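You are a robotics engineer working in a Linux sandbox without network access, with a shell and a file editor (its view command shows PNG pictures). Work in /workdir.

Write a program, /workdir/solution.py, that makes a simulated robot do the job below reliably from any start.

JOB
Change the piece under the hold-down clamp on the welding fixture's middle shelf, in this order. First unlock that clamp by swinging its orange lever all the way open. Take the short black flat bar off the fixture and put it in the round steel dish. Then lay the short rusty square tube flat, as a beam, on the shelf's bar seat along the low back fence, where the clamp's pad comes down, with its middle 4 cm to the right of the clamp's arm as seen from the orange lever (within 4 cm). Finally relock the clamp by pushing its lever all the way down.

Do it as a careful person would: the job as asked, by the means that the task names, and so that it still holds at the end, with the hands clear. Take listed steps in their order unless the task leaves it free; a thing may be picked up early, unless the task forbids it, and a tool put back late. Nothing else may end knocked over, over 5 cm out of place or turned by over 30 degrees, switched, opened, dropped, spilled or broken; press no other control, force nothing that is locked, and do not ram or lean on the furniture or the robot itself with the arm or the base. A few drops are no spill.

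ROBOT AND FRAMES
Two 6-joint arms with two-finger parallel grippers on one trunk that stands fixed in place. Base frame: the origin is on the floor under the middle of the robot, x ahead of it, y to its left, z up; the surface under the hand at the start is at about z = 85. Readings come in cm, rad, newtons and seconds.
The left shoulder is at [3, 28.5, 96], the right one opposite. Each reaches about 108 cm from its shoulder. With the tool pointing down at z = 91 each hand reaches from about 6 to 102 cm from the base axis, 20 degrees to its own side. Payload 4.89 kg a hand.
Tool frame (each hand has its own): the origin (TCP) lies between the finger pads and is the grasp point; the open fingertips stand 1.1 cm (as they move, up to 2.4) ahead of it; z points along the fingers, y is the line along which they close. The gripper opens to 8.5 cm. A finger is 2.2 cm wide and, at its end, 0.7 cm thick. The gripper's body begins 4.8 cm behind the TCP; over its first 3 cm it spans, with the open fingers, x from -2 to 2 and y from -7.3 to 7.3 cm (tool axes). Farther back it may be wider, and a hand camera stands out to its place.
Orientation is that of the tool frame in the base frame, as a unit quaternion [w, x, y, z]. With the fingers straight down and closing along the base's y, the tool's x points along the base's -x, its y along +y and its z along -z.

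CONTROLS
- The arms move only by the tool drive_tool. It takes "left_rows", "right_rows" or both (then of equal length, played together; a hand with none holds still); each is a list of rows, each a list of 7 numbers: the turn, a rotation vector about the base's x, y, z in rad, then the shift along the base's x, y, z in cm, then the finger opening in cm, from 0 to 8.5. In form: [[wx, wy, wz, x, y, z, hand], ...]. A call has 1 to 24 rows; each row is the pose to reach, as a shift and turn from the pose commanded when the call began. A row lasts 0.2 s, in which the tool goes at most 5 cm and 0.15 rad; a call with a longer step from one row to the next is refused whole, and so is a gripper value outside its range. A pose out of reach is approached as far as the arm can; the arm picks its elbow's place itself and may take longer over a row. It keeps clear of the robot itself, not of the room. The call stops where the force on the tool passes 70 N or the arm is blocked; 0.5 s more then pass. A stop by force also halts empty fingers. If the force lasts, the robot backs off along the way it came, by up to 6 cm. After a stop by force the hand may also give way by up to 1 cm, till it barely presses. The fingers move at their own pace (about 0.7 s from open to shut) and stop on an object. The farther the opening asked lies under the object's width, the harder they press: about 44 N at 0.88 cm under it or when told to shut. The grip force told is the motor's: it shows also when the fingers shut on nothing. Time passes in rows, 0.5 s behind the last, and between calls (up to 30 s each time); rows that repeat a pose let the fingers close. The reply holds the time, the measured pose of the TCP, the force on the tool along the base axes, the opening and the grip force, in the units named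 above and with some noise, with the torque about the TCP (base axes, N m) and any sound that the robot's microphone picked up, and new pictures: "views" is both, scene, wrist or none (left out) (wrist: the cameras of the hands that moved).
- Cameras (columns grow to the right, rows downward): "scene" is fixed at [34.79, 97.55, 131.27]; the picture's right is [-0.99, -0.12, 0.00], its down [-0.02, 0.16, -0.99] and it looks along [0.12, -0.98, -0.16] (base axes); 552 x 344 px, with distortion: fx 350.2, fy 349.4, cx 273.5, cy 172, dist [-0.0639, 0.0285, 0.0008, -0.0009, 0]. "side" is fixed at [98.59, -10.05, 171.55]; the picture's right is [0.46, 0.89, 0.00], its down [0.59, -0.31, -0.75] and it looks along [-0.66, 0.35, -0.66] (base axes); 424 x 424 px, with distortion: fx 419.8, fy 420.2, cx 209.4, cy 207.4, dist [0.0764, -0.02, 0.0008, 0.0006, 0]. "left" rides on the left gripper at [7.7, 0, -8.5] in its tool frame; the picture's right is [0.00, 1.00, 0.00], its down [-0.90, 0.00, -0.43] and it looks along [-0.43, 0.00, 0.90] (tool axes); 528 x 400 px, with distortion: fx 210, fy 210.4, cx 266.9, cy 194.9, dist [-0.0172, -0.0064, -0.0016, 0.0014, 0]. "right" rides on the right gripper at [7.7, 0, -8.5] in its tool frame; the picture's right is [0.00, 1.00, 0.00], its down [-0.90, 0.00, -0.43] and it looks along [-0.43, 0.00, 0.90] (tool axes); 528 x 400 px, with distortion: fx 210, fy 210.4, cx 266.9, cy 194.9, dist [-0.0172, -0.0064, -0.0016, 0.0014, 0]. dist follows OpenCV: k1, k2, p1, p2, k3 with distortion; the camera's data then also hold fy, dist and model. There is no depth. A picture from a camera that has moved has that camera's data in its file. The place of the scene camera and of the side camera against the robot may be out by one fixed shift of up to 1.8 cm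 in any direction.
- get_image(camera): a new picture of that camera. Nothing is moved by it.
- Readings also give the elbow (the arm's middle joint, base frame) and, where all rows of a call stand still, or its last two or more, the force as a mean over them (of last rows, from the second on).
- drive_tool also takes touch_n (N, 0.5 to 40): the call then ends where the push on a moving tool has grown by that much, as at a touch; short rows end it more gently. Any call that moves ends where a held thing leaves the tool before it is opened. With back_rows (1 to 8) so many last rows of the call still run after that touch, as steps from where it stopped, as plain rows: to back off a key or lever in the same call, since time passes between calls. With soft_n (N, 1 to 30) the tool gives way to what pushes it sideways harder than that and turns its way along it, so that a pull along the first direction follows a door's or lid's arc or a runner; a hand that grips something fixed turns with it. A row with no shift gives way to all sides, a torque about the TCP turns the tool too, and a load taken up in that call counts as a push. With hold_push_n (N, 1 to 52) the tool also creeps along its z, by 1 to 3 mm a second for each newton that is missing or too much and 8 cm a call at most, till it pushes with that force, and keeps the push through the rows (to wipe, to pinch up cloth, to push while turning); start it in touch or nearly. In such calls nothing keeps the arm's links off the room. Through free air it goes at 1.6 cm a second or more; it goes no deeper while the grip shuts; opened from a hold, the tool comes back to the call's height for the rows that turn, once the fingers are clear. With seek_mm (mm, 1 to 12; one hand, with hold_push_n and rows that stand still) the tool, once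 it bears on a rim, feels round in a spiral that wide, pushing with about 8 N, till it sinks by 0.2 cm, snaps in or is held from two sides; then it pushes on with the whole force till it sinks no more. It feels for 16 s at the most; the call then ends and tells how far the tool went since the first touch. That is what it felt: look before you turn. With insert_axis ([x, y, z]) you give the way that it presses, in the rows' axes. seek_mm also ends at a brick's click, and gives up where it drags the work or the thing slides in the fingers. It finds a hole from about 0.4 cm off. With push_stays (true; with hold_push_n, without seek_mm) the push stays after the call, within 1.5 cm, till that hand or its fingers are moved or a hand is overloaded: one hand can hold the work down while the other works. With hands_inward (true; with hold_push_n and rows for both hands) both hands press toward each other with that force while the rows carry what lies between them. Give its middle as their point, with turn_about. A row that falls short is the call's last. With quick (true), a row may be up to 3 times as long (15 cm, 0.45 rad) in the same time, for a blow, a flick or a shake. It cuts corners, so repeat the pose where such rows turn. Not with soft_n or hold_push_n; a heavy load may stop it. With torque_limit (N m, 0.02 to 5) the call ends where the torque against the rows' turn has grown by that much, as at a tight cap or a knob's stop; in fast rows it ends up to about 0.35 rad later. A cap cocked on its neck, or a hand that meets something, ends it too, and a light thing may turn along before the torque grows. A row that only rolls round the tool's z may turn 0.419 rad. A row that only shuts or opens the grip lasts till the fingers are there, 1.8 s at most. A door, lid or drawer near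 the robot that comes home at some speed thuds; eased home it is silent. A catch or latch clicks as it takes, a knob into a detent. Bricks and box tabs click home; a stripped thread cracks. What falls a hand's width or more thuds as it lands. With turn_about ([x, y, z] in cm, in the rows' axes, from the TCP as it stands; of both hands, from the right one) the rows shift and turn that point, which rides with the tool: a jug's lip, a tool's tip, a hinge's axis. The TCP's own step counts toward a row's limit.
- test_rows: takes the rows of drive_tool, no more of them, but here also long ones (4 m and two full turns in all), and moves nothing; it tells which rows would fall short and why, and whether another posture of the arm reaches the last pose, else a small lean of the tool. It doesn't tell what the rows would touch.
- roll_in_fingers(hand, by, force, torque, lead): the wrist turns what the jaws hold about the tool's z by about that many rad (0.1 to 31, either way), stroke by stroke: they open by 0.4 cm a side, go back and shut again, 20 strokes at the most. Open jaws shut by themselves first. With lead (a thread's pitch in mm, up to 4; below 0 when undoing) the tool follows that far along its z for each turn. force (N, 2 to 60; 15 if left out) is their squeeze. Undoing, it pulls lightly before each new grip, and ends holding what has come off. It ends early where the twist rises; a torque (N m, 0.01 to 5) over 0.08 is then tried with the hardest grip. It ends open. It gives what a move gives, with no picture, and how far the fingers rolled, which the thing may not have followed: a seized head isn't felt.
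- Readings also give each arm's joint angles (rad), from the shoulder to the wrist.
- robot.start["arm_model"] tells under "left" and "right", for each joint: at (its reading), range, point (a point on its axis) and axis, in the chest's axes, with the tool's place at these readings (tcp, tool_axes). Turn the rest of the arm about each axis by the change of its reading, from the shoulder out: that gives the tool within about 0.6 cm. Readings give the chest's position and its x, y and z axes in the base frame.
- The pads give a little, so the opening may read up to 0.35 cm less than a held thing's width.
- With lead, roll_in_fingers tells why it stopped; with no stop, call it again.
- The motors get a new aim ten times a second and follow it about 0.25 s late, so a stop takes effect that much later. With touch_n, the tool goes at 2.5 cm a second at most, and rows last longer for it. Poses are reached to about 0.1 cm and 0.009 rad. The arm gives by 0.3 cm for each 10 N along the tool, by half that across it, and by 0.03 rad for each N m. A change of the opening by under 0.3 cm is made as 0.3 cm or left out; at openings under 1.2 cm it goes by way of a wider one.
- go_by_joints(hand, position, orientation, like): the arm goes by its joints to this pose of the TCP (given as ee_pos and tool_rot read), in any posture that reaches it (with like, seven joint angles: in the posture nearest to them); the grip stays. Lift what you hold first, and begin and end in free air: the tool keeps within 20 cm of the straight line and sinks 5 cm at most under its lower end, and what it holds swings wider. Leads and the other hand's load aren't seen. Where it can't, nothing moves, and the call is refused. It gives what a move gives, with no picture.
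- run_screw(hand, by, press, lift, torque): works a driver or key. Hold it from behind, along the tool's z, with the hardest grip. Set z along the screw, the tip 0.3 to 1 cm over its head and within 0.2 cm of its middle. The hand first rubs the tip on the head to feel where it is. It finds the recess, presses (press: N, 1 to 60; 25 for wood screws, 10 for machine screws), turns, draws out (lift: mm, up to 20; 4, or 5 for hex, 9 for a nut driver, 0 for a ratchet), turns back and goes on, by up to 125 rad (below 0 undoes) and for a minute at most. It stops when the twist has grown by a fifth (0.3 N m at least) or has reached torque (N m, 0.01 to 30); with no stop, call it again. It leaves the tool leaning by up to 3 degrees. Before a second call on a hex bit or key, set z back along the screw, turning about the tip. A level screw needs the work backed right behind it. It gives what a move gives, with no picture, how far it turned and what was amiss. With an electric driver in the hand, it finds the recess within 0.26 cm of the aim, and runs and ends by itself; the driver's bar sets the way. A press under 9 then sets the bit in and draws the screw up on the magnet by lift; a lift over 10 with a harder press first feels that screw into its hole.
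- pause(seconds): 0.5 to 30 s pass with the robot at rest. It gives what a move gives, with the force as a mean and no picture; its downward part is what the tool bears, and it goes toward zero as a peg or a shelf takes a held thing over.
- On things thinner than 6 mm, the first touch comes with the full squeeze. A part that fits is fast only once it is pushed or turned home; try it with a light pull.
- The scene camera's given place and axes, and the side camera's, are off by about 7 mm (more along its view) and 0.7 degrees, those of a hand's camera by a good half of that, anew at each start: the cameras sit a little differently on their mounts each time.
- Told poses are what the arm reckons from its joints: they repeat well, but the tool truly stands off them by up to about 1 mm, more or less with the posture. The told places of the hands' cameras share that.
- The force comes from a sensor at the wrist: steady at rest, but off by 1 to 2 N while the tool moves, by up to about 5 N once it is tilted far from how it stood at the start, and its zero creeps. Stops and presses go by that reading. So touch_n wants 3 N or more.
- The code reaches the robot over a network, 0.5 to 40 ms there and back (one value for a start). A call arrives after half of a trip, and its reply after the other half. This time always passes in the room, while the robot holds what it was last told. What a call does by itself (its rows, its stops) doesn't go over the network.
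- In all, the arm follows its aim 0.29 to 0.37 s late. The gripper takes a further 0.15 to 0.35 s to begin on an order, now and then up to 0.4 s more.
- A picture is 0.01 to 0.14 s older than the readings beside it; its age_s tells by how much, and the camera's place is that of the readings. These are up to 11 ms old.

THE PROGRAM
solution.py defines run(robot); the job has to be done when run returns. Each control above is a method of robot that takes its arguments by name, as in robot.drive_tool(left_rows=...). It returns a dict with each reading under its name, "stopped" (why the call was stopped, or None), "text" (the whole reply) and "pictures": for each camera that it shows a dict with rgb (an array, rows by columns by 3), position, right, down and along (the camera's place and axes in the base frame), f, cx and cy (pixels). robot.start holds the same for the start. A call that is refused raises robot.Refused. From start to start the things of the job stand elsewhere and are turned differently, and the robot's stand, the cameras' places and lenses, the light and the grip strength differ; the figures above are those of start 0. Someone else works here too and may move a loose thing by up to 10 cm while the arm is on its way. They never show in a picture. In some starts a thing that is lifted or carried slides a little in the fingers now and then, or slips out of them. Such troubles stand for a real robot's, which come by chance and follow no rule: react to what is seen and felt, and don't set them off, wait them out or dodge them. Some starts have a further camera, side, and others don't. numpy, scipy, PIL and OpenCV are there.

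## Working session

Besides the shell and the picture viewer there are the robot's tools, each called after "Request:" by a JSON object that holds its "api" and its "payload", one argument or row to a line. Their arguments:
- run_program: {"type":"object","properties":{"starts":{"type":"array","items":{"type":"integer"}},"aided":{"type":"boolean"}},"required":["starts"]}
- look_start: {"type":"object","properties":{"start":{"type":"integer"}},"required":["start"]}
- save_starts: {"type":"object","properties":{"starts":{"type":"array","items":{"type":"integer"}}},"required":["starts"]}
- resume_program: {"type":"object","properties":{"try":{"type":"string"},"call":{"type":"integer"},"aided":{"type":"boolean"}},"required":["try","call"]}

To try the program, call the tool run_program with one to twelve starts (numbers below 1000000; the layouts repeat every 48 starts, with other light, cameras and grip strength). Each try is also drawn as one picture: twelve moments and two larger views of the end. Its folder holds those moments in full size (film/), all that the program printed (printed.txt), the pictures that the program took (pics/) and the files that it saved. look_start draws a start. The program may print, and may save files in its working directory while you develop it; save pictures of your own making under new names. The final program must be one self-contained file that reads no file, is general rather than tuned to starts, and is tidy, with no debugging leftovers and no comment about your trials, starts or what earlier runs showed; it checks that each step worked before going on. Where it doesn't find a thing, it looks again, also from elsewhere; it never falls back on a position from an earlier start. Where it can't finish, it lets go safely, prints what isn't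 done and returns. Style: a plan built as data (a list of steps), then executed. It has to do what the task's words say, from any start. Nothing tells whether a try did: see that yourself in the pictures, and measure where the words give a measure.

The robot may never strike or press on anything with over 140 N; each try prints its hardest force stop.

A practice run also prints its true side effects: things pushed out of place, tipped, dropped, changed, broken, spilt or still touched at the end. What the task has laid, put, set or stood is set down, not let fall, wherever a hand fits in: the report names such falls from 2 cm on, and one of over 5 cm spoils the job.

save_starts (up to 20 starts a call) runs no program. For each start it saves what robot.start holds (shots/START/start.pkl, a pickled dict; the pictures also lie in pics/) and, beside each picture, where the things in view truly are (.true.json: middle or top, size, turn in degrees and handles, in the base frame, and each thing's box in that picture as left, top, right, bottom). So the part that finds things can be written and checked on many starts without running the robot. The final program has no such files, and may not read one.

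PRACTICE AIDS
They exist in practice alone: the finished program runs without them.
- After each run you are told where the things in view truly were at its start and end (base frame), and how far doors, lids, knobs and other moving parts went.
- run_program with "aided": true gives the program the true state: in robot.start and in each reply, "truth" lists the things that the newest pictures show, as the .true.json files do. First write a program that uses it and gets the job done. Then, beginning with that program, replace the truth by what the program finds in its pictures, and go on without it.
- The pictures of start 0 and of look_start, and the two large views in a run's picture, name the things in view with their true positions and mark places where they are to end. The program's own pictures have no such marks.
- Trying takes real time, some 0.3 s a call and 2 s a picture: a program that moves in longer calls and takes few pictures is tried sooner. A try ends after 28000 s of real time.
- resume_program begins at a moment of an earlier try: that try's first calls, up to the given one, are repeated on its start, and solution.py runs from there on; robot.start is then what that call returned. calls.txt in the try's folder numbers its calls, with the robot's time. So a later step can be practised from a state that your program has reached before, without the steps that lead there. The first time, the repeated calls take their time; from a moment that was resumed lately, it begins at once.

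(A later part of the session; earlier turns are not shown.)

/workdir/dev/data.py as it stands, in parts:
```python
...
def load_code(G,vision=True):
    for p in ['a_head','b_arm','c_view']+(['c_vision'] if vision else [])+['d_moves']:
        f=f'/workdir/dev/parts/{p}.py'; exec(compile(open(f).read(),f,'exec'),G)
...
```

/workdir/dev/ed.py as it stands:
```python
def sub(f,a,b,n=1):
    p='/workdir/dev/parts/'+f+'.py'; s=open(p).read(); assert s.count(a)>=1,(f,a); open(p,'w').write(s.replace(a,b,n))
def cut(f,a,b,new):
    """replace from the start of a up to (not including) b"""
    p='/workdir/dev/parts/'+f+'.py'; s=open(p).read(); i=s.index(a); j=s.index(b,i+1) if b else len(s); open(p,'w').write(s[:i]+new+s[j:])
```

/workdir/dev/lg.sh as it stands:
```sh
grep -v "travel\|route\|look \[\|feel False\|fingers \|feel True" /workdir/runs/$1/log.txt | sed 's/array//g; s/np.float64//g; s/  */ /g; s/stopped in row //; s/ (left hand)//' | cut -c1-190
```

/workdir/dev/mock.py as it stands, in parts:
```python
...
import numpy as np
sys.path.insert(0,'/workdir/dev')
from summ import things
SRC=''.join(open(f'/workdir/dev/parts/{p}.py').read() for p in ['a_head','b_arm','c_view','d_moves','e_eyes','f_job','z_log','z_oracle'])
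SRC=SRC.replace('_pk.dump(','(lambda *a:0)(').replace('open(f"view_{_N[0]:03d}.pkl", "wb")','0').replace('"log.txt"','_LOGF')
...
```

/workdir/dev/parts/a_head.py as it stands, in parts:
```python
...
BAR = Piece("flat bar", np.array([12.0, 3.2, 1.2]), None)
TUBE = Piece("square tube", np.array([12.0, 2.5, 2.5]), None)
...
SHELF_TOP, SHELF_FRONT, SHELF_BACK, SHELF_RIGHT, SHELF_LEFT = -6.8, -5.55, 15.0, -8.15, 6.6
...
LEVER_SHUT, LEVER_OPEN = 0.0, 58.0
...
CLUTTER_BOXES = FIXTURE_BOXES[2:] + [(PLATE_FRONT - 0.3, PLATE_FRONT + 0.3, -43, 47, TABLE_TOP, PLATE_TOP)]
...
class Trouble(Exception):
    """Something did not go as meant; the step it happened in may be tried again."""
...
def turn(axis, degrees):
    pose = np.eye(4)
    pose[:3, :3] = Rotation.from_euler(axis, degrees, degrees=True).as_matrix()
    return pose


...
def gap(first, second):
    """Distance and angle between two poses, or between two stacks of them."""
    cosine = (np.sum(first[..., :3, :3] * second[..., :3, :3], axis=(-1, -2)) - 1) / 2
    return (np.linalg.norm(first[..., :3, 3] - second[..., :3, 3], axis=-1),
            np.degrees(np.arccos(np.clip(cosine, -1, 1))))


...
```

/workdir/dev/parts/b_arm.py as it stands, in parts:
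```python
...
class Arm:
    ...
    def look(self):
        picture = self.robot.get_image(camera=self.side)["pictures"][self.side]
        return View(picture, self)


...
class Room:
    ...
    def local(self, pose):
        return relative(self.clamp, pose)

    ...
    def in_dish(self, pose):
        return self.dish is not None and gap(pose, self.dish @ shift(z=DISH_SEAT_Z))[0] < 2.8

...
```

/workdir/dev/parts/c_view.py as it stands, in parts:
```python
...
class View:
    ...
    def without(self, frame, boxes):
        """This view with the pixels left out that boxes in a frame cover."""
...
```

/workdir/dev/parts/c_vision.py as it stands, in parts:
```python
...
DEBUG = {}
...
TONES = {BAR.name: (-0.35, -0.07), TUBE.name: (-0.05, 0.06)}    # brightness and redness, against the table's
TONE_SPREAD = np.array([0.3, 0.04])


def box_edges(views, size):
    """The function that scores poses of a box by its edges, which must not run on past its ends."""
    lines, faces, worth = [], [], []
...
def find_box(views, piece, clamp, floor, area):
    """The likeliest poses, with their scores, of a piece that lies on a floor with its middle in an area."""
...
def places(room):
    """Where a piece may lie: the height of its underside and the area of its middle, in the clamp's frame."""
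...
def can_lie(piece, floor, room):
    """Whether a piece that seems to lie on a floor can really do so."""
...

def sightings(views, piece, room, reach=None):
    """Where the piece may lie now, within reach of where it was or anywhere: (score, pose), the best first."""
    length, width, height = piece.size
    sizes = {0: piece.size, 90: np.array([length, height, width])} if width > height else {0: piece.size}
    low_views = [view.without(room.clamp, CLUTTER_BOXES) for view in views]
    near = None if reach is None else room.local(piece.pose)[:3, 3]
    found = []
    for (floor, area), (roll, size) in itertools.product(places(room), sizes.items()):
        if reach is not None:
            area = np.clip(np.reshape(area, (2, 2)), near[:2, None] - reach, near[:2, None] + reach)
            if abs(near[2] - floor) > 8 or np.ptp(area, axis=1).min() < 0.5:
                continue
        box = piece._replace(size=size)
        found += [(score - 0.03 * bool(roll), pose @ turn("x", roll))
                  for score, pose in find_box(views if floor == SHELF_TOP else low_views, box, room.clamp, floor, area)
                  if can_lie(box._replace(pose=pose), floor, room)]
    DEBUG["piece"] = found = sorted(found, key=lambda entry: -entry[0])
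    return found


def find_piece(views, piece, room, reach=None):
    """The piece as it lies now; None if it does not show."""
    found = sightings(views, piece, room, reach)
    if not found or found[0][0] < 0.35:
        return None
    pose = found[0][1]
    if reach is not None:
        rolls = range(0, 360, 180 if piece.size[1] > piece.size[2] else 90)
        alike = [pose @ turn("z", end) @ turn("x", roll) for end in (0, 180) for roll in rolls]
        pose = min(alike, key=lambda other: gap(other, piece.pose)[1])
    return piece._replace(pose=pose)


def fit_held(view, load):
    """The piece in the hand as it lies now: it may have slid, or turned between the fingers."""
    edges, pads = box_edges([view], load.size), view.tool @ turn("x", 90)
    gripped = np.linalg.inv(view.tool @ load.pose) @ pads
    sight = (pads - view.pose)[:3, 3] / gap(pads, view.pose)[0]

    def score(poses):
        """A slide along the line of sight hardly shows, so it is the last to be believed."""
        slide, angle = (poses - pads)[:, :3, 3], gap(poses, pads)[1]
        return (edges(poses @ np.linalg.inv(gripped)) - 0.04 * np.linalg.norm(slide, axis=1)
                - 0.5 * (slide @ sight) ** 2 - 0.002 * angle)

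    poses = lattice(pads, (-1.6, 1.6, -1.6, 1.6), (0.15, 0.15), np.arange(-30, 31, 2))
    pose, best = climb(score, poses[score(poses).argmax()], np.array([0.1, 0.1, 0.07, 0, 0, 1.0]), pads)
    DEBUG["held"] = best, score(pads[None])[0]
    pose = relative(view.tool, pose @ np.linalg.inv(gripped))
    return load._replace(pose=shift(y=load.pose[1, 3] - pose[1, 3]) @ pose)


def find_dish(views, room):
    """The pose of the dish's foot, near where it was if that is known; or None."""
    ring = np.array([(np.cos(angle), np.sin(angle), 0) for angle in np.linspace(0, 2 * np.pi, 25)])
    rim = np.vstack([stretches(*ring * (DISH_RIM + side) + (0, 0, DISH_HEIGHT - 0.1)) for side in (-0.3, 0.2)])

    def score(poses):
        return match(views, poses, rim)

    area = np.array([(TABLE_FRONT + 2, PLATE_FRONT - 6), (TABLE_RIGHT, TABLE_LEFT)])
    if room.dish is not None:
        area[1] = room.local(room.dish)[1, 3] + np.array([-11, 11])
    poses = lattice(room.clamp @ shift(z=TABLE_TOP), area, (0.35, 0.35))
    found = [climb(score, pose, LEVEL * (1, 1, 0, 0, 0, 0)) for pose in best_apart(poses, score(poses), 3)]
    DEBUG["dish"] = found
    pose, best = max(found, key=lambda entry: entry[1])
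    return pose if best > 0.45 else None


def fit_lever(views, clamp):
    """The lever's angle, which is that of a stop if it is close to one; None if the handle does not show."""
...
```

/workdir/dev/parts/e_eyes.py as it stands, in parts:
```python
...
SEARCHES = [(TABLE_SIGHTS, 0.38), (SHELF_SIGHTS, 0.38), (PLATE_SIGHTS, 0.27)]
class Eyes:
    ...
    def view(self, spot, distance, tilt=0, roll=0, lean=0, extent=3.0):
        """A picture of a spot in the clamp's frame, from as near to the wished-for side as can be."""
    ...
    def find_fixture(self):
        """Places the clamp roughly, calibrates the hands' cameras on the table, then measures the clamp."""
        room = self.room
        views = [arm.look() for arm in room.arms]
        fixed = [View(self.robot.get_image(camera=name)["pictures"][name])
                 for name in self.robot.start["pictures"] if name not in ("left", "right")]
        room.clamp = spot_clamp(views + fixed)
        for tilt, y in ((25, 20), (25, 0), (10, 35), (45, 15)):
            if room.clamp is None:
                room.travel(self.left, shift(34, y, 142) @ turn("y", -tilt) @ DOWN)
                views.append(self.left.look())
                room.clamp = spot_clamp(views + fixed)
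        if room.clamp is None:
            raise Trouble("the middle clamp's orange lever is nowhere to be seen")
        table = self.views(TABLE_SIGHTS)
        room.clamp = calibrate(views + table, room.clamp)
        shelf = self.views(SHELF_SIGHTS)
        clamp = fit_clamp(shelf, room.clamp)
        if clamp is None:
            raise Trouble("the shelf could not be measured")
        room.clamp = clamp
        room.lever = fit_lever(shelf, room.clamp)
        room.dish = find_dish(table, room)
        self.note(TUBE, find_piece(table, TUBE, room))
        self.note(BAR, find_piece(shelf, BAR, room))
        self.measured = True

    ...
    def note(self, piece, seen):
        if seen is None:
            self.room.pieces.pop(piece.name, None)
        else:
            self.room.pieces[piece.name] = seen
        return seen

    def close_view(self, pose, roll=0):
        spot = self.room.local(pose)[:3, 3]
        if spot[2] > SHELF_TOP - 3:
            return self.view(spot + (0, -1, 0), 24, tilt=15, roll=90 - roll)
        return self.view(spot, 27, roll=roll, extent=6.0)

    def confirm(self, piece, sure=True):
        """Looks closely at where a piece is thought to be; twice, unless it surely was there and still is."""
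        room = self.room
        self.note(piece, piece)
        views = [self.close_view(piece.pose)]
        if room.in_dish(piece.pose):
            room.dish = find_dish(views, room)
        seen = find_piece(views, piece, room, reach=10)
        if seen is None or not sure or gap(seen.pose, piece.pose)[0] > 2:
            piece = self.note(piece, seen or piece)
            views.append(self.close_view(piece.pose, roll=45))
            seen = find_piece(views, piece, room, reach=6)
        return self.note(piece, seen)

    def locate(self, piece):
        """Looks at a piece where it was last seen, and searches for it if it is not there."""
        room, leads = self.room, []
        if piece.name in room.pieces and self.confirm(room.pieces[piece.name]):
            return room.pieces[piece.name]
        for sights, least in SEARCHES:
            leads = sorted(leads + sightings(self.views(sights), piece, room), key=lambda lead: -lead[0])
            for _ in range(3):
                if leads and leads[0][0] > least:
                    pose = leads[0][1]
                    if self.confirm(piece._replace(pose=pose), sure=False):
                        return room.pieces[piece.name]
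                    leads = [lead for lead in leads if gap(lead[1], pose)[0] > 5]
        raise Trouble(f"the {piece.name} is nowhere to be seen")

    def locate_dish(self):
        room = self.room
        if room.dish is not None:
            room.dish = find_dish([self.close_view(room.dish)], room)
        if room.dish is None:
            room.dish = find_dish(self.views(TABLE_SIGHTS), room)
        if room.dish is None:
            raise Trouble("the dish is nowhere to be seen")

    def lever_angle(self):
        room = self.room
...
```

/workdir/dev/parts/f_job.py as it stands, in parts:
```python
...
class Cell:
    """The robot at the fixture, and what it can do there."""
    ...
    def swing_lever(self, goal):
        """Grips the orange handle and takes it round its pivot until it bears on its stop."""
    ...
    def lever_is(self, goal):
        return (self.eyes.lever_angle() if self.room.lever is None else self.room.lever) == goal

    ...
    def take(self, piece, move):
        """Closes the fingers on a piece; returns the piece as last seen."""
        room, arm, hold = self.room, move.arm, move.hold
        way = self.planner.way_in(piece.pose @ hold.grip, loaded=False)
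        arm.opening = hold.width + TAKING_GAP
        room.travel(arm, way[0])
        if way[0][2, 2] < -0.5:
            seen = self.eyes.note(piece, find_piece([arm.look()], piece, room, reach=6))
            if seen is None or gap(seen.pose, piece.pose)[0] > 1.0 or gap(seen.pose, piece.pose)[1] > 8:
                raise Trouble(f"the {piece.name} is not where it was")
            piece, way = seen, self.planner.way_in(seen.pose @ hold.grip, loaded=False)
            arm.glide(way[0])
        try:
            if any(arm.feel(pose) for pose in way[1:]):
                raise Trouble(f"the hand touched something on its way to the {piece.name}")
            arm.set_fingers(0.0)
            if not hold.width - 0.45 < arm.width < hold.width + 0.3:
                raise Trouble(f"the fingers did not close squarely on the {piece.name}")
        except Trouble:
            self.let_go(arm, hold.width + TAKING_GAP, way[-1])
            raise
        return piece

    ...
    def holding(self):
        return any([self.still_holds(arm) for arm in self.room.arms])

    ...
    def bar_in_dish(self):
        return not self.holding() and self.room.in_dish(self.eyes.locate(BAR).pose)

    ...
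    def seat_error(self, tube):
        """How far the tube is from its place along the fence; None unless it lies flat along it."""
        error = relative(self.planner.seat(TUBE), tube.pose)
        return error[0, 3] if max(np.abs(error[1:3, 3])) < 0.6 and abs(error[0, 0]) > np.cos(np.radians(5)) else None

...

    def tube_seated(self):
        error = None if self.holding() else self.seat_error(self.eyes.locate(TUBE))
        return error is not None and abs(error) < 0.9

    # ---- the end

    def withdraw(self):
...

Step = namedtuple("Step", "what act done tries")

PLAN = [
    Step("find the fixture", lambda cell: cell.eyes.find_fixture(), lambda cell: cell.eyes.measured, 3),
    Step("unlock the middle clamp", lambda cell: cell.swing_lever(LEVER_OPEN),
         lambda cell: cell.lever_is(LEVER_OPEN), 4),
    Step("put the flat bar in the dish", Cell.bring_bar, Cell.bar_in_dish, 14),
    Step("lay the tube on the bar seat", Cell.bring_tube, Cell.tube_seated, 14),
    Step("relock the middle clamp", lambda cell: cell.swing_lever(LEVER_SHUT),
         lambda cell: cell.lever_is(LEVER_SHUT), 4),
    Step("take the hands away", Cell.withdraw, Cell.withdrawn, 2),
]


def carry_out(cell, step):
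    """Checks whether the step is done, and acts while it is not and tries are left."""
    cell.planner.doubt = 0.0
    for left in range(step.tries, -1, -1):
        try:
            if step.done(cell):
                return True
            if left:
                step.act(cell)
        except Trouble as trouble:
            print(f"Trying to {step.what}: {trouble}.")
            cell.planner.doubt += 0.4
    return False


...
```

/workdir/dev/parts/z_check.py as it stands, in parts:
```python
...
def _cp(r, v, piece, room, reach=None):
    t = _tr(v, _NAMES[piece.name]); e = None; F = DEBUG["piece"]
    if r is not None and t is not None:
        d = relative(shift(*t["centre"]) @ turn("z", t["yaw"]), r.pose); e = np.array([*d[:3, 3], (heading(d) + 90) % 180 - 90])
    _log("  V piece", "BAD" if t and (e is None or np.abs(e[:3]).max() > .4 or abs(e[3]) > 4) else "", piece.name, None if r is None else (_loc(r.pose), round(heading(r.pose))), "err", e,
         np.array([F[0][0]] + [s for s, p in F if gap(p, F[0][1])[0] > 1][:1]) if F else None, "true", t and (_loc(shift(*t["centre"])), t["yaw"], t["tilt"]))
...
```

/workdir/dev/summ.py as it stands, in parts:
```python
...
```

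```bash
cd /workdir/dev && cp -r parts parts_v2 && cat > /tmp/e1.py <<'EOF'
import sys; sys.path.insert(0,'/workdir/dev')
from ed import *
sub('c_vision','''TONE_SPREAD = np.array([0.3, 0.04])
''','''TONE_SPREAD = np.array([0.3, 0.04])
CLEAR, FAINT = 0.35, 0.24       # the score of a sighting that leaves no doubt, and the least that may be true

Sighting = namedtuple("Sighting", "score piece")
''')
cut('c_vision','def sightings(','def fit_held(','''def sightings(views, piece, room, reach=None):
    """Where the piece may lie now, within reach of where it was or anywhere."""
    length, width, height = piece.size
    sizes = {0: piece.size, 90: np.array([length, height, width])} if width > height else {0: piece.size}
    low_views = [view.without(room.clamp, CLUTTER_BOXES) for view in views]
    near = None if reach is None else room.local(piece.pose)[:3, 3]
    found = []
    for (floor, area), (roll, size) in itertools.product(places(room), sizes.items()):
        if reach is not None:
            area = np.clip(np.reshape(area, (2, 2)), near[:2, None] - reach, near[:2, None] + reach)
            if abs(near[2] - floor) > 8 or np.ptp(area, axis=1).min() < 0.5:
                continue
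        box = piece._replace(size=size)
        found += [Sighting(score - 0.03 * bool(roll), piece._replace(pose=pose @ turn("x", roll)))
                  for score, pose in find_box(views if floor == SHELF_TOP else low_views, box, room.clamp, floor, area)
                  if can_lie(box._replace(pose=pose), floor, room)]
    DEBUG["piece"] = sorted([(s, p.pose) for s, p in found], key=lambda entry: -entry[0])
    return found


def likeliest(found):
    return max(found, key=lambda seen: seen.score, default=Sighting(0.0, None))


def find_piece(views, piece, room, reach=None):
    """The likeliest sighting of a piece; if it is looked for near where it was, with the same end and side up."""
    score, seen = likeliest(sightings(views, piece, room, reach))
    if seen is not None and reach is not None:
        rolls = range(0, 360, 180 if piece.size[1] > piece.size[2] else 90)
        alike = [seen.pose @ turn("z", end) @ turn("x", roll) for end in (0, 180) for roll in rolls]
        seen = seen._replace(pose=min(alike, key=lambda pose: gap(pose, piece.pose)[1]))
    return Sighting(score, seen)


''')
sub('c_vision','''    return pose if best > 0.45 else None


def fit_lever''','''    unmoved = room.dish is not None and gap(pose, room.dish)[0] < 1.0
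    return pose if best > (0.3 if unmoved else 0.45) else None


def fit_lever''')
sub('e_eyes','''        self.note(TUBE, find_piece(table, TUBE, room))
        self.note(BAR, find_piece(shelf, BAR, room))
''','''        for piece, pictures in ((TUBE, table), (BAR, shelf)):
            score, seen = find_piece(pictures, piece, room)
            self.note(piece, seen if score > FAINT else None)
''')
cut('e_eyes','    def confirm(','    def locate_dish(','''    def confirm(self, piece, sure=True):
        """Looks closely at where a piece is thought to be; twice, unless it surely was there and still is."""
        room = self.room
        self.note(piece, piece)
        views = [self.close_view(piece.pose)]
        if room.in_dish(piece.pose):
            room.dish = find_dish(views, room)
        seen = find_piece(views, piece, room, reach=10)
        if seen.score < CLEAR or not sure or gap(seen.piece.pose, piece.pose)[0] > 2:
            piece = self.note(piece, seen.piece if seen.score > CLEAR else piece)
            views.append(self.close_view(piece.pose, roll=45))
            seen = find_piece(views, piece, room, reach=6)
        return seen

    def search(self, piece):
        """Yields sightings of a piece from close by: where it was last seen, then wherever it seems to show."""
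        room, leads = self.room, []
        if piece.name in room.pieces:
            yield self.confirm(room.pieces[piece.name])
        for sights, least in SEARCHES:
            leads += sightings(self.views(sights), piece, room)
            for _ in range(3):
                score, lead = likeliest(leads)
                if score > least:
                    yield self.confirm(lead, sure=False)
                    leads = [other for other in leads if gap(other.piece.pose, lead.pose)[0] > 5]

    def locate(self, piece):
        """The piece as it lies now: the first clear sighting of it, or else the best of the faint ones."""
        best = Sighting(FAINT, None)
        for seen in self.search(piece):
            best = likeliest([best, seen])
            if self.note(piece, best.piece) and best.score > CLEAR:
                break
        if best.piece is None:
            raise Trouble(f"the {piece.name} is nowhere to be seen")
        return best.piece

''')
sub('f_job','''            seen = self.eyes.note(piece, find_piece([arm.look()], piece, room, reach=6))
            if seen is None or gap(seen.pose, piece.pose)[0] > 1.0 or gap(seen.pose, piece.pose)[1] > 8:
                raise Trouble(f"the {piece.name} is not where it was")
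''','''            score, seen = find_piece([arm.look()], piece, room, reach=6)
            if score > CLEAR:
                self.eyes.note(piece, seen)
            if score < FAINT or gap(seen.pose, piece.pose)[0] > 1.0 or gap(seen.pose, piece.pose)[1] > 8:
                raise Trouble(f"the {piece.name} is not where it was")
''')
sub('z_check','''F = DEBUG["piece"]
''','''F = DEBUG["piece"]; r = r.piece if r.score > FAINT else None
''')
cut('z_oracle','def sightings(','    guess = ','''CLEAR, FAINT = 0.35, 0.24
Sighting = namedtuple("Sighting", "score piece")
def likeliest(found): return max(found, key=lambda seen: seen.score, default=Sighting(0.0, None))
def sightings(views, piece, room, reach=None):
    r = _find_piece(views, piece, room); return [Sighting(1, r)] if r else []
def find_piece(views, piece, room, reach=None):
    r = _find_piece(views, piece, room, reach); return Sighting(1.0 * bool(r), r)
def _find_piece(views, piece, room, reach=None):
''')
EOF
python /tmp/e1.py && export OMP_NUM_THREADS=1 OPENBLAS_NUM_THREADS=1 && cd /workdir && time python dev/mock.py any 1
```

```text
ok   0 1 px55,19 rusty tube end ['rusty tube end->[-24.8  -9.9] -68'] [] clock 194.09999999999798 calls 100 cpu 6.4
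ok   1 1 px55,14 dish ['dish->[-18. -15.]'] ['1x the dish is not where it was.'] clock 195.0999999999979 calls 104 cpu 6.1
ok   2 1 px65,24 slip flat bar ['slip [-10. -27. -34.]'] ['1x the left arm was held up: left the tool.', '1x The flat bar slipped out of the left hand.'] clock 223.19999999999666 calls 121 cpu 9.7
ok   3 1 px85,14 slip rusty tube end ['slip [-15.  -3. -33.]'] ['1x the left arm was held up: left the tool.', '1x The square tube slipped out of the left hand.'] clock 302.2999999999931 calls 147 cpu 10.2
ok   4 1 px55,24 flat bar ['flat bar->[ 8.  -0.9] 85'] [] clock 224.29999999999671 calls 113 cpu 7.7
ok   5 1 px75,14 rusty tube end ['rusty tube end->[-22.2   1.8] 148'] [] clock 274.4999999999942 calls 125 cpu 9.0
ok   6 1 px80,19 dish ['dish->[-15. -47.]'] ['1x the dish is not where it was.'] clock 292.8999999999935 calls 131 cpu 9.4
ok   7 1 px55,24 slip flat bar ['slip [  6. -10. -32.]'] ['1x the left arm was held up: left the tool.', '1x The flat bar slipped out of the left hand.'] clock 287.3999999999938 calls 148 cpu 12.3
ok   8 1 px50,24 slip rusty tube end ['slip [-15.  -5. -33.]'] ['1x the left arm was held up: left the tool.', '1x The square tube slipped out of the left hand.'] clock 235.4999999999961 calls 124 cpu 9.3
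ok   9 1 px60,19 flat bar ['flat bar->[8.5 1.5] 90'] [] clock 228.3999999999965 calls 112 cpu 8.0
ok   10 1 px50,19 rusty tube end ['rusty tube end->[-19.7 -13.4] -75'] [] clock 203.3999999999975 calls 103 cpu 6.7
ok   11 1 px70,19 dish ['dish->[-12. -45.]'] ['1x the dish is not where it was.'] clock 203.49999999999753 calls 106 cpu 7.1
ok   12 1 px70,19 slip flat bar ['slip [ 8. -1. -6.]'] ['1x the fingers did not close squarely on the flat bar.'] clock 263.09999999999485 calls 132 cpu 9.5
ok   13 1 px70,9 slip rusty tube end ['short', 'slip [-18.  -5. -33.]'] ['1x the left arm was held up: left the tool.', '1x The square tube slipped out of the left hand.'] clock 291.5999999999936 calls 148 cpu 11.6
ok   14 1 px55,14 flat bar ['flat bar->[ 6.6 -6.3] 85'] [] clock 189.99999999999815 calls 99 cpu 6.2
ok   15 1 px70,19 rusty tube end ['rusty tube end->[-9.4  9.5] -65'] [] clock 217.99999999999685 calls 110 cpu 10.1
ok   16 1 px55,24 dish ['dish->[-12. -30.]'] ['1x the dish is not where it was.'] clock 191.69999999999806 calls 104 cpu 5.8
ok   17 1 px50,24 slip flat bar ['slip [ -3. -16. -34.]'] ['1x the left arm was held up: left the tool.', '1x The flat bar slipped out of the left hand.'] clock 221.79999999999677 calls 123 cpu 8.2
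ok   18 1 px80,29 slip rusty tube end ['slip [-22.  -6. -33.]'] ['1x the left arm was held up: left the tool.', '1x The square tube slipped out of the left hand.'] clock 348.29999999999103 calls 160 cpu 15.2
ok   19 1 px60,29 flat bar ['flat bar->[ 6.2 -1.5] 87'] [] clock 227.69999999999658 calls 113 cpu 9.8
ok   20 1 px55,14 rusty tube end ['rusty tube end->[-11.1  -4.4] -0'] [] clock 198.59999999999778 calls 101 cpu 7.7
ok   21 1 px50,19 dish ['dish->[-14. -27.]'] ['1x the dish is not where it was.'] clock 195.59999999999786 calls 105 cpu 6.4
ok   22 1 px70,19 slip flat bar ['slip [-15. -27. -34.]'] ['1x the left arm was held up: left the tool.', '1x The flat bar slipped out of the left hand.'] clock 224.7999999999966 calls 121 cpu 7.3
ok   23 1 px65,24 slip rusty tube end ['slip [-12.  -2. -33.]'] ['1x the fingers did not close squarely on the square tube.'] clock 209.2999999999973 calls 114 cpu 6.4
ok   24 1 px50,19 flat bar ['flat bar->[ 9.5 -6.8] 84'] [] clock 195.39999999999793 calls 101 cpu 6.1
ok   25 1 px55,24 rusty tube end ['rusty tube end->[-19.4 -14.5] -165'] [] clock 200.8999999999977 calls 104 cpu 6.4
ok   26 1 px55,24 dish ['dish->[-18. -41.]'] ['1x the dish is not where it was.'] clock 194.49999999999795 calls 104 cpu 6.2
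ok   27 1 px50,19 slip flat bar ['slip [ 9. -4. -6.]'] ['1x the fingers did not close squarely on the flat bar.'] clock 210.49999999999727 calls 112 cpu 7.0
ok   28 1 px80,19 slip rusty tube end ['slip [-17. -15. -33.]'] ['1x the fingers did not close squarely on the square tube.'] clock 288.69999999999374 calls 136 cpu 9.9
ok   29 1 px65,14 flat bar ['flat bar->[6.8 0.2] 90'] [] clock 235.99999999999613 calls 116 cpu 8.3
ok   30 1 px50,19 rusty tube end ['rusty tube end->[-18.    0.9] 168'] [] clock 209.29999999999728 calls 104 cpu 6.1
ok   31 1 px55,24 dish ['dish->[-19. -40.]'] ['1x the dish is not where it was.'] clock 196.2999999999978 calls 102 cpu 7.6
ok   32 1 px50,19 slip flat bar ['slip [ 8. -3. -6.]'] ['1x the fingers did not close squarely on the flat bar.'] clock 210.1999999999973 calls 113 cpu 6.3
ok   33 1 px55,19 slip rusty tube end ['slip [ -0. -21. -33.]'] ['1x the left arm was held up: left the tool.', '1x The square tube slipped out of the left hand.'] clock 249.69999999999547 calls 133 cpu 12.4
ok   34 1 px50,19 flat bar ['flat bar->[9.2 3. ] 92'] [] clock 230.89999999999637 calls 113 cpu 7.7
ok   35 1 px60,19 rusty tube end ['rusty tube end->[-22.9   6.6] -115'] [] clock 201.29999999999762 calls 102 cpu 6.3
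ok   36 1 px55,14 dish ['dish->[-19. -33.]'] ['1x the dish is not where it was.'] clock 202.29999999999754 calls 104 cpu 7.6
ok   37 1 px50,9 slip flat bar ['slip [ 8. -1. -6.]'] ['1x the fingers did not close squarely on the flat bar.', '1x the flat bar caught on something.'] clock 248.39999999999557 calls 132 cpu 9.7
ok   38 1 px55,19 slip rusty tube end ['slip [-27.   2. -33.]'] ['1x The square tube slipped out of the left hand.', '1x the square tube has to be taken again.'] clock 232.59999999999621 calls 119 cpu 8.3
ok   39 1 px50,19 flat bar ['flat bar->[ 6.1 -3.2] 95'] [] clock 195.89999999999793 calls 102 cpu 6.7
ok   40 1 px85,14 rusty tube end ['rusty tube end->[-17.3  11.9] -94'] [] clock 278.2999999999941 calls 129 cpu 8.6
ok   41 1 px55,24 dish ['dish->[-17. -47.]'] ['1x the dish is not where it was.'] clock 219.19999999999686 calls 109 cpu 5.7
ok   42 1 px55,24 slip flat bar [] [] clock 187.29999999999828 calls 99 cpu 5.3
ok   43 1 px70,19 slip rusty tube end ['slip [-11. -12. -33.]'] ['1x the left arm was held up: left the tool.', '1x The square tube slipped out of the left hand.'] clock 238.89999999999597 calls 126 cpu 9.7
ok   44 1 px55,14 flat bar ['flat bar->[9.6 4.7] 87'] [] clock 281.3999999999942 calls 129 cpu 12.3
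ok   45 1 px50,19 rusty tube end ['rusty tube end->[-24.4  15.6] 62'] [] clock 191.69999999999806 calls 102 cpu 6.8
ok   46 1 px80,19 dish ['dish->[-14. -28.]'] ['1x the dish is not where it was.'] clock 291.4999999999936 calls 133 cpu 9.3
ok   47 1 px50,19 slip flat bar ['slip [  4. -12. -32.]'] ['1x the left arm was held up: left the tool.', '1x The flat bar slipped out of the left hand.'] clock 302.09999999999314 calls 147 cpu 15.1
real	3m28.894s
user	6m35.056s
sys	0m8.129s
```

```bash
cd /workdir/dev && cat > /tmp/e2.py <<'EOF'
import sys; sys.path.insert(0,'/workdir/dev')
from ed import *
cut('f_job','Step = namedtuple(','def carry_out(','''Step = namedtuple("Step", "what act done tries")

CHANGE = [
    Step("unlock the middle clamp", lambda cell: cell.swing_lever(LEVER_OPEN),
         lambda cell: cell.lever_is(LEVER_OPEN), 4),
    Step("put the flat bar in the dish", Cell.bring_bar, Cell.bar_in_dish, 20),
    Step("lay the tube on the bar seat", Cell.bring_tube, Cell.tube_seated, 20),
    Step("relock the middle clamp", lambda cell: cell.swing_lever(LEVER_SHUT),
         lambda cell: cell.lever_is(LEVER_SHUT), 4),
]
PLAN = [
    Step("find the fixture", lambda cell: cell.eyes.find_fixture(), lambda cell: cell.eyes.measured, 3),
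    *CHANGE,
    Step("see that everything is still in place", lambda cell: all(carry_out(cell, step) for step in CHANGE),
         Cell.all_in_place, 2),
    Step("take the hands away", Cell.withdraw, Cell.withdrawn, 2),
]


''')
sub('f_job','''    def tube_seated(self):
        error = None if self.holding() else self.seat_error(self.eyes.locate(TUBE))
        return error is not None and abs(error) < 0.9

    # ---- the end
''','''    def tube_seated(self, tolerance=0.9):
        error = None if self.holding() else self.seat_error(self.eyes.locate(TUBE))
        return error is not None and abs(error) < tolerance

    # ---- the end

    def all_in_place(self):
        return self.lever_is(LEVER_SHUT) and self.tube_seated(tolerance=2.5) and self.bar_in_dish()
''')
EOF
python /tmp/e2.py && export OMP_NUM_THREADS=1 OPENBLAS_NUM_THREADS=1 && cd /workdir && for seed in 0 2 3 4; do python dev/mock.py 2 $seed 5 40 3 6 28 46 18 13; python dev/mock.py 0 $seed 5 40 3 6 28 46 18 13; done | sed 's/\.[0-9]* calls/ calls/' | cut -c1-330
```

```text
Still running in the background as job /tmp/bash_jobs.1000/c224712742aa (pid 5617).
```

```bash
cat /tmp/bash_jobs.1000/c224712742aa/stdout | awk '{ if ($1!="ok" || length($0)>150) print; }'; grep -c "^ok" /tmp/bash_jobs.1000/c224712742aa/stdout; grep -o "clock [0-9]*" /tmp/bash_jobs.1000/c224712742aa/stdout | sort -k2 -n | tail -3
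```

```text
FAIL 5 0 px75,14 flat bar ['flat bar->[ 6.7 -0.6] 93'] ['1x put the flat bar in the dish; lay the tube on the bar seat; relock the middle clamp; see that everything is still in place; take the hands away.'] clock 868 calls 296 cpu 65.2
FAIL 18 0 px80,29 flat bar ['flat bar->[9.4 0.8] 83'] ['18x no hand can get at the flat bar where it lies.', '1x put the flat bar in the dish; lay the tube on the bar seat; relock the middle clamp; see that everything is still in place; take the hands away.'] clock 148 calls 83 cpu 12.1
FAIL 6 2 px80,19 flat bar ['flat bar->[9.1 2.1] 83'] ['17x no hand can get at the flat bar where it lies.', '1x put the flat bar in the dish; lay the tube on the bar seat; relock the middle clamp; see that everything is still in place; take the hands away.'] clock 169 calls 91 cpu 10.8
FAIL 28 2 px80,19 flat bar ['flat bar->[5.4 4.1] 86'] ['1x put the flat bar in the dish; lay the tube on the bar seat; relock the middle clamp; see that everything is still in place; take the hands away.'] clock 822 calls 293 cpu 43.3
FAIL 18 2 px80,29 flat bar ['flat bar->[ 5.1 -1.5] 90'] ['1x put the flat bar in the dish; lay the tube on the bar seat; relock the middle clamp; see that everything is still in place; take the hands away.'] clock 837 calls 299 cpu 42.9
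FAIL 5 3 px75,14 flat bar ['flat bar->[ 5.5 -5. ] 86'] ['1x put the flat bar in the dish; lay the tube on the bar seat; relock the middle clamp; see that everything is still in place; take the hands away.'] clock 942 calls 334 cpu 65.6
FAIL 3 3 px85,14 flat bar ['flat bar->[8.6 1.4] 83'] ['17x no hand can get at the flat bar where it lies.', '1x put the flat bar in the dish; lay the tube on the bar seat; relock the middle clamp; see that everything is still in place; take the hands away.'] clock 189 calls 94 cpu 17.4
FAIL 6 3 px80,19 flat bar ['flat bar->[ 8.6 -0.3] 83'] ['18x no hand can get at the flat bar where it lies.', '1x put the flat bar in the dish; lay the tube on the bar seat; relock the middle clamp; see that everything is still in place; take the hands away.'] clock 142 calls 83 cpu 12.0
FAIL 46 3 px80,19 flat bar ['flat bar->[ 6.2 -2. ] 87'] ['1x put the flat bar in the dish; lay the tube on the bar seat; relock the middle clamp; see that everything is still in place; take the hands away.'] clock 763 calls 313 cpu 56.2
FAIL 18 3 px80,29 flat bar ['flat bar->[ 6.8 -1.4] 86'] ['1x put the flat bar in the dish; lay the tube on the bar seat; relock the middle clamp; see that everything is still in place; take the hands away.'] clock 784 calls 296 cpu 59.3
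FAIL 28 4 px80,19 flat bar ['flat bar->[ 5.6 -4.6] 88'] ['1x put the flat bar in the dish; lay the tube on the bar seat; relock the middle clamp; see that everything is still in place; take the hands away.'] clock 779 calls 315 cpu 74.0
53
clock 837
clock 868
clock 942
```

```bash
cd /workdir; for f in 5_0 18_0 18_2 28_4; do echo == $f; grep -E "PUSH|DRAG|LIFT|PLAN|Trying" /tmp/mock_$f.txt | sed 's/array//g; s/np.float64//g; s/  */ /g' | cut -c1-200 | head -14; done
```

```text
== 5_0
 PUSH flat bar [ 6.67 -0.57 -6.2 ] -6.0 ('left', 'z', ([ 0.34, -0.8 , -0.5 ]), 'x', ([-0.2 , 0.46, -0.87]))
 PUSH flat bar [ 6.93 -5.52 -6.2 ] -1.08 ('left', 'z', ([ 0.34, -0.8 , -0.5 ]), 'x', ([-0.2 , 0.46, -0.87]))
 PUSH flat bar [ 6.93 -5.56 -6.2 ] -1.04 ('left', 'z', ([ 0.34, -0.8 , -0.5 ]), 'x', ([-0.2 , 0.46, -0.87]))
 PUSH flat bar [ 6.93 -5.56 -6.2 ] -1.04 ('left', 'z', ([ 0.34, -0.8 , -0.5 ]), 'x', ([-0.2 , 0.46, -0.87]))
 PUSH flat bar [ 6.93 -5.56 -6.2 ] -1.04 ('left', 'z', ([ 0.34, -0.8 , -0.5 ]), 'x', ([-0.2 , 0.46, -0.87]))
 PUSH flat bar [ 6.93 -5.56 -6.2 ] -1.04 ('left', 'z', ([ 0.34, -0.8 , -0.5 ]), 'x', ([-0.2 , 0.46, -0.87]))
 PUSH flat bar [ 6.93 -5.56 -6.2 ] -1.04 ('left', 'z', ([ 0.34, -0.8 , -0.5 ]), 'x', ([-0.2 , 0.46, -0.87]))
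 PUSH flat bar [ 6.93 -5.56 -6.2 ] -1.04 ('left', 'z', ([ 0.34, -0.8 , -0.5 ]), 'x', ([-0.2 , 0.46, -0.87]))
 PUSH flat bar [ 6.93 -5.56 -6.2 ] -1.04 ('left', 'z', ([ 0.34, -0.8 , -0.5 ]), 'x', ([-0.2 , 0.46, -0.87]))
 PUSH flat bar [ 6.93 -5.56 -6.2 ] -1.04 ('left', 'z', ([ 0.34, -0.8 , -0.5 ]), 'x', ([-0.2 , 0.46, -0.87]))
 PUSH flat bar [ 6.93 -5.56 -6.2 ] -1.04 ('left', 'z', ([ 0.34, -0.8 , -0.5 ]), 'x', ([-0.2 , 0.46, -0.87]))
 PUSH flat bar [ 6.93 -5.56 -6.2 ] -1.04 ('left', 'z', ([ 0.34, -0.8 , -0.5 ]), 'x', ([-0.2 , 0.46, -0.87]))
 PUSH flat bar [ 6.93 -5.56 -6.2 ] -1.04 ('left', 'z', ([ 0.34, -0.8 , -0.5 ]), 'x', ([-0.2 , 0.46, -0.87]))
 PUSH flat bar [ 6.93 -5.56 -6.2 ] -1.04 ('left', 'z', ([ 0.34, -0.8 , -0.5 ]), 'x', ([-0.2 , 0.46, -0.87]))
== 18_0
 PUSH flat bar [ 9.42 0.76 -6.2 ] -6.0 ('left', 'z', ([ 0.48, -0.72, -0.5 ]), 'x', ([ 0.84, 0.55, -0. ]))
 PUSH flat bar [ 8.72 -5.2 -6.2 ] -1.4 ('left', 'z', ([ 0.2 , -0.46, -0.87]), 'x', ([ 0.92, 0.4 , -0. ]))
 DRAG flat bar [ 8.56 -6.59 -6.2 ] None
Trying to put the flat bar in the dish: no hand can get at the flat bar where it lies.
 DRAG flat bar [ 8.56 -6.59 -6.2 ] None
Trying to put the flat bar in the dish: no hand can get at the flat bar where it lies.
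 DRAG flat bar [ 8.56 -6.59 -6.2 ] None
Trying to put the flat bar in the dish: no hand can get at the flat bar where it lies.
 DRAG flat bar [ 8.56 -6.59 -6.2 ] None
Trying to put the flat bar in the dish: no hand can get at the flat bar where it lies.
 DRAG flat bar [ 8.56 -6.59 -6.2 ] None
Trying to put the flat bar in the dish: no hand can get at the flat bar where it lies.
 DRAG flat bar [ 8.56 -6.59 -6.2 ] None
Trying to put the flat bar in the dish: no hand can get at the flat bar where it lies.
== 18_2
 PUSH flat bar [ 5.06 -1.47 -6.2 ] -5.13 ('left', 'z', ([ 0.29, -0.81, -0.5 ]), 'x', ([-0.17, 0.47, -0.87]))
 PUSH flat bar [ 5.05 -5.56 -6.2 ] -1.04 ('left', 'z', ([ 0.29, -0.81, -0.5 ]), 'x', ([-0.17, 0.47, -0.87]))
 PUSH flat bar [ 5.05 -5.56 -6.2 ] -1.04 ('left', 'z', ([ 0.29, -0.81, -0.5 ]), 'x', ([-0.17, 0.47, -0.87]))
 PUSH flat bar [ 5.05 -5.56 -6.2 ] -1.04 ('left', 'z', ([ 0.29, -0.81, -0.5 ]), 'x', ([-0.17, 0.47, -0.87]))
 PUSH flat bar [ 5.05 -5.56 -6.2 ] -1.04 ('left', 'z', ([ 0.29, -0.81, -0.5 ]), 'x', ([-0.17, 0.47, -0.87]))
 PUSH flat bar [ 5.05 -5.56 -6.2 ] -1.04 ('left', 'z', ([ 0.29, -0.81, -0.5 ]), 'x', ([-0.17, 0.47, -0.87]))
 PUSH flat bar [ 5.05 -5.56 -6.2 ] -1.04 ('left', 'z', ([ 0.29, -0.81, -0.5 ]), 'x', ([-0.17, 0.47, -0.87]))
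 PUSH flat bar [ 5.05 -5.56 -6.2 ] -1.04 ('left', 'z', ([ 0.29, -0.81, -0.5 ]), 'x', ([-0.17, 0.47, -0.87]))
 PUSH flat bar [ 5.05 -5.56 -6.2 ] -1.04 ('left', 'z', ([ 0.29, -0.81, -0.5 ]), 'x', ([-0.17, 0.47, -0.87]))
 PUSH flat bar [ 5.05 -5.56 -6.2 ] -1.04 ('left', 'z', ([ 0.29, -0.81, -0.5 ]), 'x', ([-0.17, 0.47, -0.87]))
 PUSH flat bar [ 5.05 -5.56 -6.2 ] -1.04 ('left', 'z', ([ 0.29, -0.81, -0.5 ]), 'x', ([-0.17, 0.47, -0.87]))
 PUSH flat bar [ 5.05 -5.56 -6.2 ] -1.04 ('left', 'z', ([ 0.29, -0.81, -0.5 ]), 'x', ([-0.17, 0.47, -0.87]))
 PUSH flat bar [ 5.05 -5.56 -6.2 ] -1.04 ('left', 'z', ([ 0.29, -0.81, -0.5 ]), 'x', ([-0.17, 0.47, -0.87]))
 PUSH flat bar [ 5.05 -5.56 -6.2 ] -1.04 ('left', 'z', ([ 0.29, -0.81, -0.5 ]), 'x', ([-0.17, 0.47, -0.87]))
== 28_4
 PUSH flat bar [ 5.56 -4.59 -6.2 ] -2.01 ('left', 'z', ([ 0.4 , -0.77, -0.5 ]), 'x', ([-0.23, 0.44, -0.87]))
 PUSH flat bar [ 5.52 -5.64 -6.2 ] -0.96 ('left', 'z', ([ 0.4 , -0.77, -0.5 ]), 'x', ([-0.23, 0.44, -0.87]))
 PUSH flat bar [ 5.52 -5.64 -6.2 ] -0.96 ('left', 'z', ([ 0.4 , -0.77, -0.5 ]), 'x', ([-0.23, 0.44, -0.87]))
 PUSH flat bar [ 5.52 -5.64 -6.2 ] -0.96 ('left', 'z', ([ 0.4 , -0.77, -0.5 ]), 'x', ([-0.23, 0.44, -0.87]))
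 PUSH flat bar [ 5.52 -5.64 -6.2 ] -0.96 ('left', 'z', ([ 0.4 , -0.77, -0.5 ]), 'x', ([-0.23, 0.44, -0.87]))
 PUSH flat bar [ 5.52 -5.64 -6.2 ] -0.96 ('left', 'z', ([ 0.4 , -0.77, -0.5 ]), 'x', ([-0.23, 0.44, -0.87]))
 PUSH flat bar [ 5.52 -5.64 -6.2 ] -0.96 ('left', 'z', ([ 0.4 , -0.77, -0.5 ]), 'x', ([-0.23, 0.44, -0.87]))
 PUSH flat bar [ 5.52 -5.64 -6.2 ] -0.96 ('left', 'z', ([ 0.4 , -0.77, -0.5 ]), 'x', ([-0.23, 0.44, -0.87]))
 PUSH flat bar [ 5.52 -5.64 -6.2 ] -0.96 ('left', 'z', ([ 0.4 , -0.77, -0.5 ]), 'x', ([-0.23, 0.44, -0.87]))
 PUSH flat bar [ 5.52 -5.64 -6.2 ] -0.96 ('left', 'z', ([ 0.4 , -0.77, -0.5 ]), 'x', ([-0.23, 0.44, -0.87]))
 PUSH flat bar [ 5.52 -5.64 -6.2 ] -0.96 ('left', 'z', ([ 0.4 , -0.77, -0.5 ]), 'x', ([-0.23, 0.44, -0.87]))
 PUSH flat bar [ 5.52 -5.64 -6.2 ] -0.96 ('left', 'z', ([ 0.4 , -0.77, -0.5 ]), 'x', ([-0.23, 0.44, -0.87]))
 PUSH flat bar [ 5.52 -5.64 -6.2 ] -0.96 ('left', 'z', ([ 0.4 , -0.77, -0.5 ]), 'x', ([-0.23, 0.44, -0.87]))
 PUSH flat bar [ 5.52 -5.64 -6.2 ] -0.96 ('left', 'z', ([ 0.4 , -0.77, -0.5 ]), 'x', ([-0.23, 0.44, -0.87]))
```

```bash
cd /workdir; cat dev/t21.py | head -30; grep -E "PUSH|DRAG|LIFT|PLAN|Trying" /tmp/mock_40_0.txt /tmp/mock_3_0.txt /tmp/mock_46_0.txt | sed 's/array//g; s/np.float64//g; s/  */ /g' | cut -c1-200 | head -24
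```

```text
import sys,time; sys.path.insert(0,'/workdir/dev')
from data import *
from summ import things
G={}; load_code(G); globals().update(G)
def setup(s):
    class R: start=pickle.load(open(f'/workdir/shots/{s}/start.pkl','rb'))
    T=things(s); room=Room([Arm(R,'left'),Arm(R,'right')]); room.clamp=shift(*T['middle clamp lever']['pivot']); room.lever=LEVER_OPEN
    room.dish=shift(*T['steel parts dish']['centre'][:2],85); t=T['rusty tube end']; room.pieces[TUBE.name]=TUBE._replace(pose=shift(*t['centre'][:2],86.25)@turn('z',t['yaw']))
    return room,Planner(room)
if __name__=='__main__':
  for s,x,y,a in eval(sys.argv[1]):
    room,pl=setup(s); p=BAR._replace(pose=room.clamp@shift(x,y,-32.3)@turn('z',a)); room.pieces[p.name]=p
    t=time.time(); d=pl.best_drag(p)
    print(s,x,y,a,d and (d.arm.side,room.local(d.way[1]@shift(z=2.4))[:2,3],(d.way[2]-d.way[1])[:2,3]),round(time.time()-t,1))
/tmp/mock_40_0.txt: PUSH flat bar [ 8.48 1.01 -6.2 ] -6.0 ('left', 'z', ([ 0.51, -0.49, -0.71]), 'x', ([ 0.7 , 0.72, -0. ]))
/tmp/mock_40_0.txt: PUSH flat bar [ 8.05 -4.97 -6.2 ] -1.63 ('left', 'z', ([ 0.38, -0.78, -0.5 ]), 'x', ([ 0.9 , 0.44, -0. ]))
/tmp/mock_40_0.txt: LIFT flat bar [ 7.94 -6.59 -6.2 ] left grip [-5. 2.36 -0. ] z [ 0.45 -0.89 0. ] spot [-17.71 -36.81 -30.43]
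/tmp/mock_40_0.txt: LIFT square tube [-11.2 8.1 -32.85] left grip [-4.5 0. 1.58] z [ 0.39 0. -0.92] spot [10.48 -6.2 -5.55]
/tmp/mock_40_0.txt: PUSH square tube [10.62 -6.2 -5.55] 2.6 ('right', 'z', ([ 0.43, 0.75, -0.5 ]), 'x', ([-0.87, 0.5 , -0. ]))
/tmp/mock_3_0.txt: PUSH flat bar [ 8.35 4.78 -6.2 ] -6.0 ('left', 'z', ([ 0.64, -0.73, -0.26]), 'x', ([ 0.75, 0.66, -0. ]))
/tmp/mock_3_0.txt: PUSH flat bar [ 8.48 -1.22 -6.2 ] -5.38 ('left', 'z', ([ 0.5 , -0.83, -0.26]), 'x', ([ 0.13, -0.22, 0.97]))
/tmp/mock_3_0.txt: LIFT flat bar [ 8.59 -6.1 -6.2 ] left grip [-5. 2.36 -0. ] z [ 0.45 -0.89 0. ] spot [-18.61 -23.89 -30.43]
/tmp/mock_3_0.txt: LIFT square tube [-14.5 0.9 -32.85] left grip [ 4.5 -0. 1.58] z [-0.39 0. -0.92] spot [10.48 -6.2 -5.55]
/tmp/mock_3_0.txt: PUSH square tube [10.62 -6.2 -5.55] 2.6 ('right', 'z', ([ 0.43, 0.75, -0.5 ]), 'x', ([-0.87, 0.5 , -0. ]))
/tmp/mock_46_0.txt: PUSH flat bar [ 5.99 -0.19 -6.2 ] -6.0 ('left', 'z', ([ 0.37, -0.78, -0.5 ]), 'x', ([-0.21, 0.45, -0.87]))
/tmp/mock_46_0.txt: PUSH flat bar [ 6.43 -5.14 -6.2 ] -1.46 ('left', 'z', ([ 0.37, -0.78, -0.5 ]), 'x', ([-0.21, 0.45, -0.87]))
/tmp/mock_46_0.txt: LIFT flat bar [ 6.47 -5.56 -6.2 ] left grip [-5. 2.37 -0. ] z [ 0.39 -0.92 0. ] spot [-16.87 -38.09 -30.43]
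/tmp/mock_46_0.txt: LIFT square tube [-20.5 1.1 -32.85] left grip [-4.5 0. 1.58] z [ 0.39 0. -0.92] spot [10.48 -6.2 -5.55]
/tmp/mock_46_0.txt: PUSH square tube [10.62 -6.2 -5.55] 2.6 ('left', 'z', ([ 0.66, 0.56, -0.5 ]), 'x', ([0.38, 0.32, 0.87]))
```

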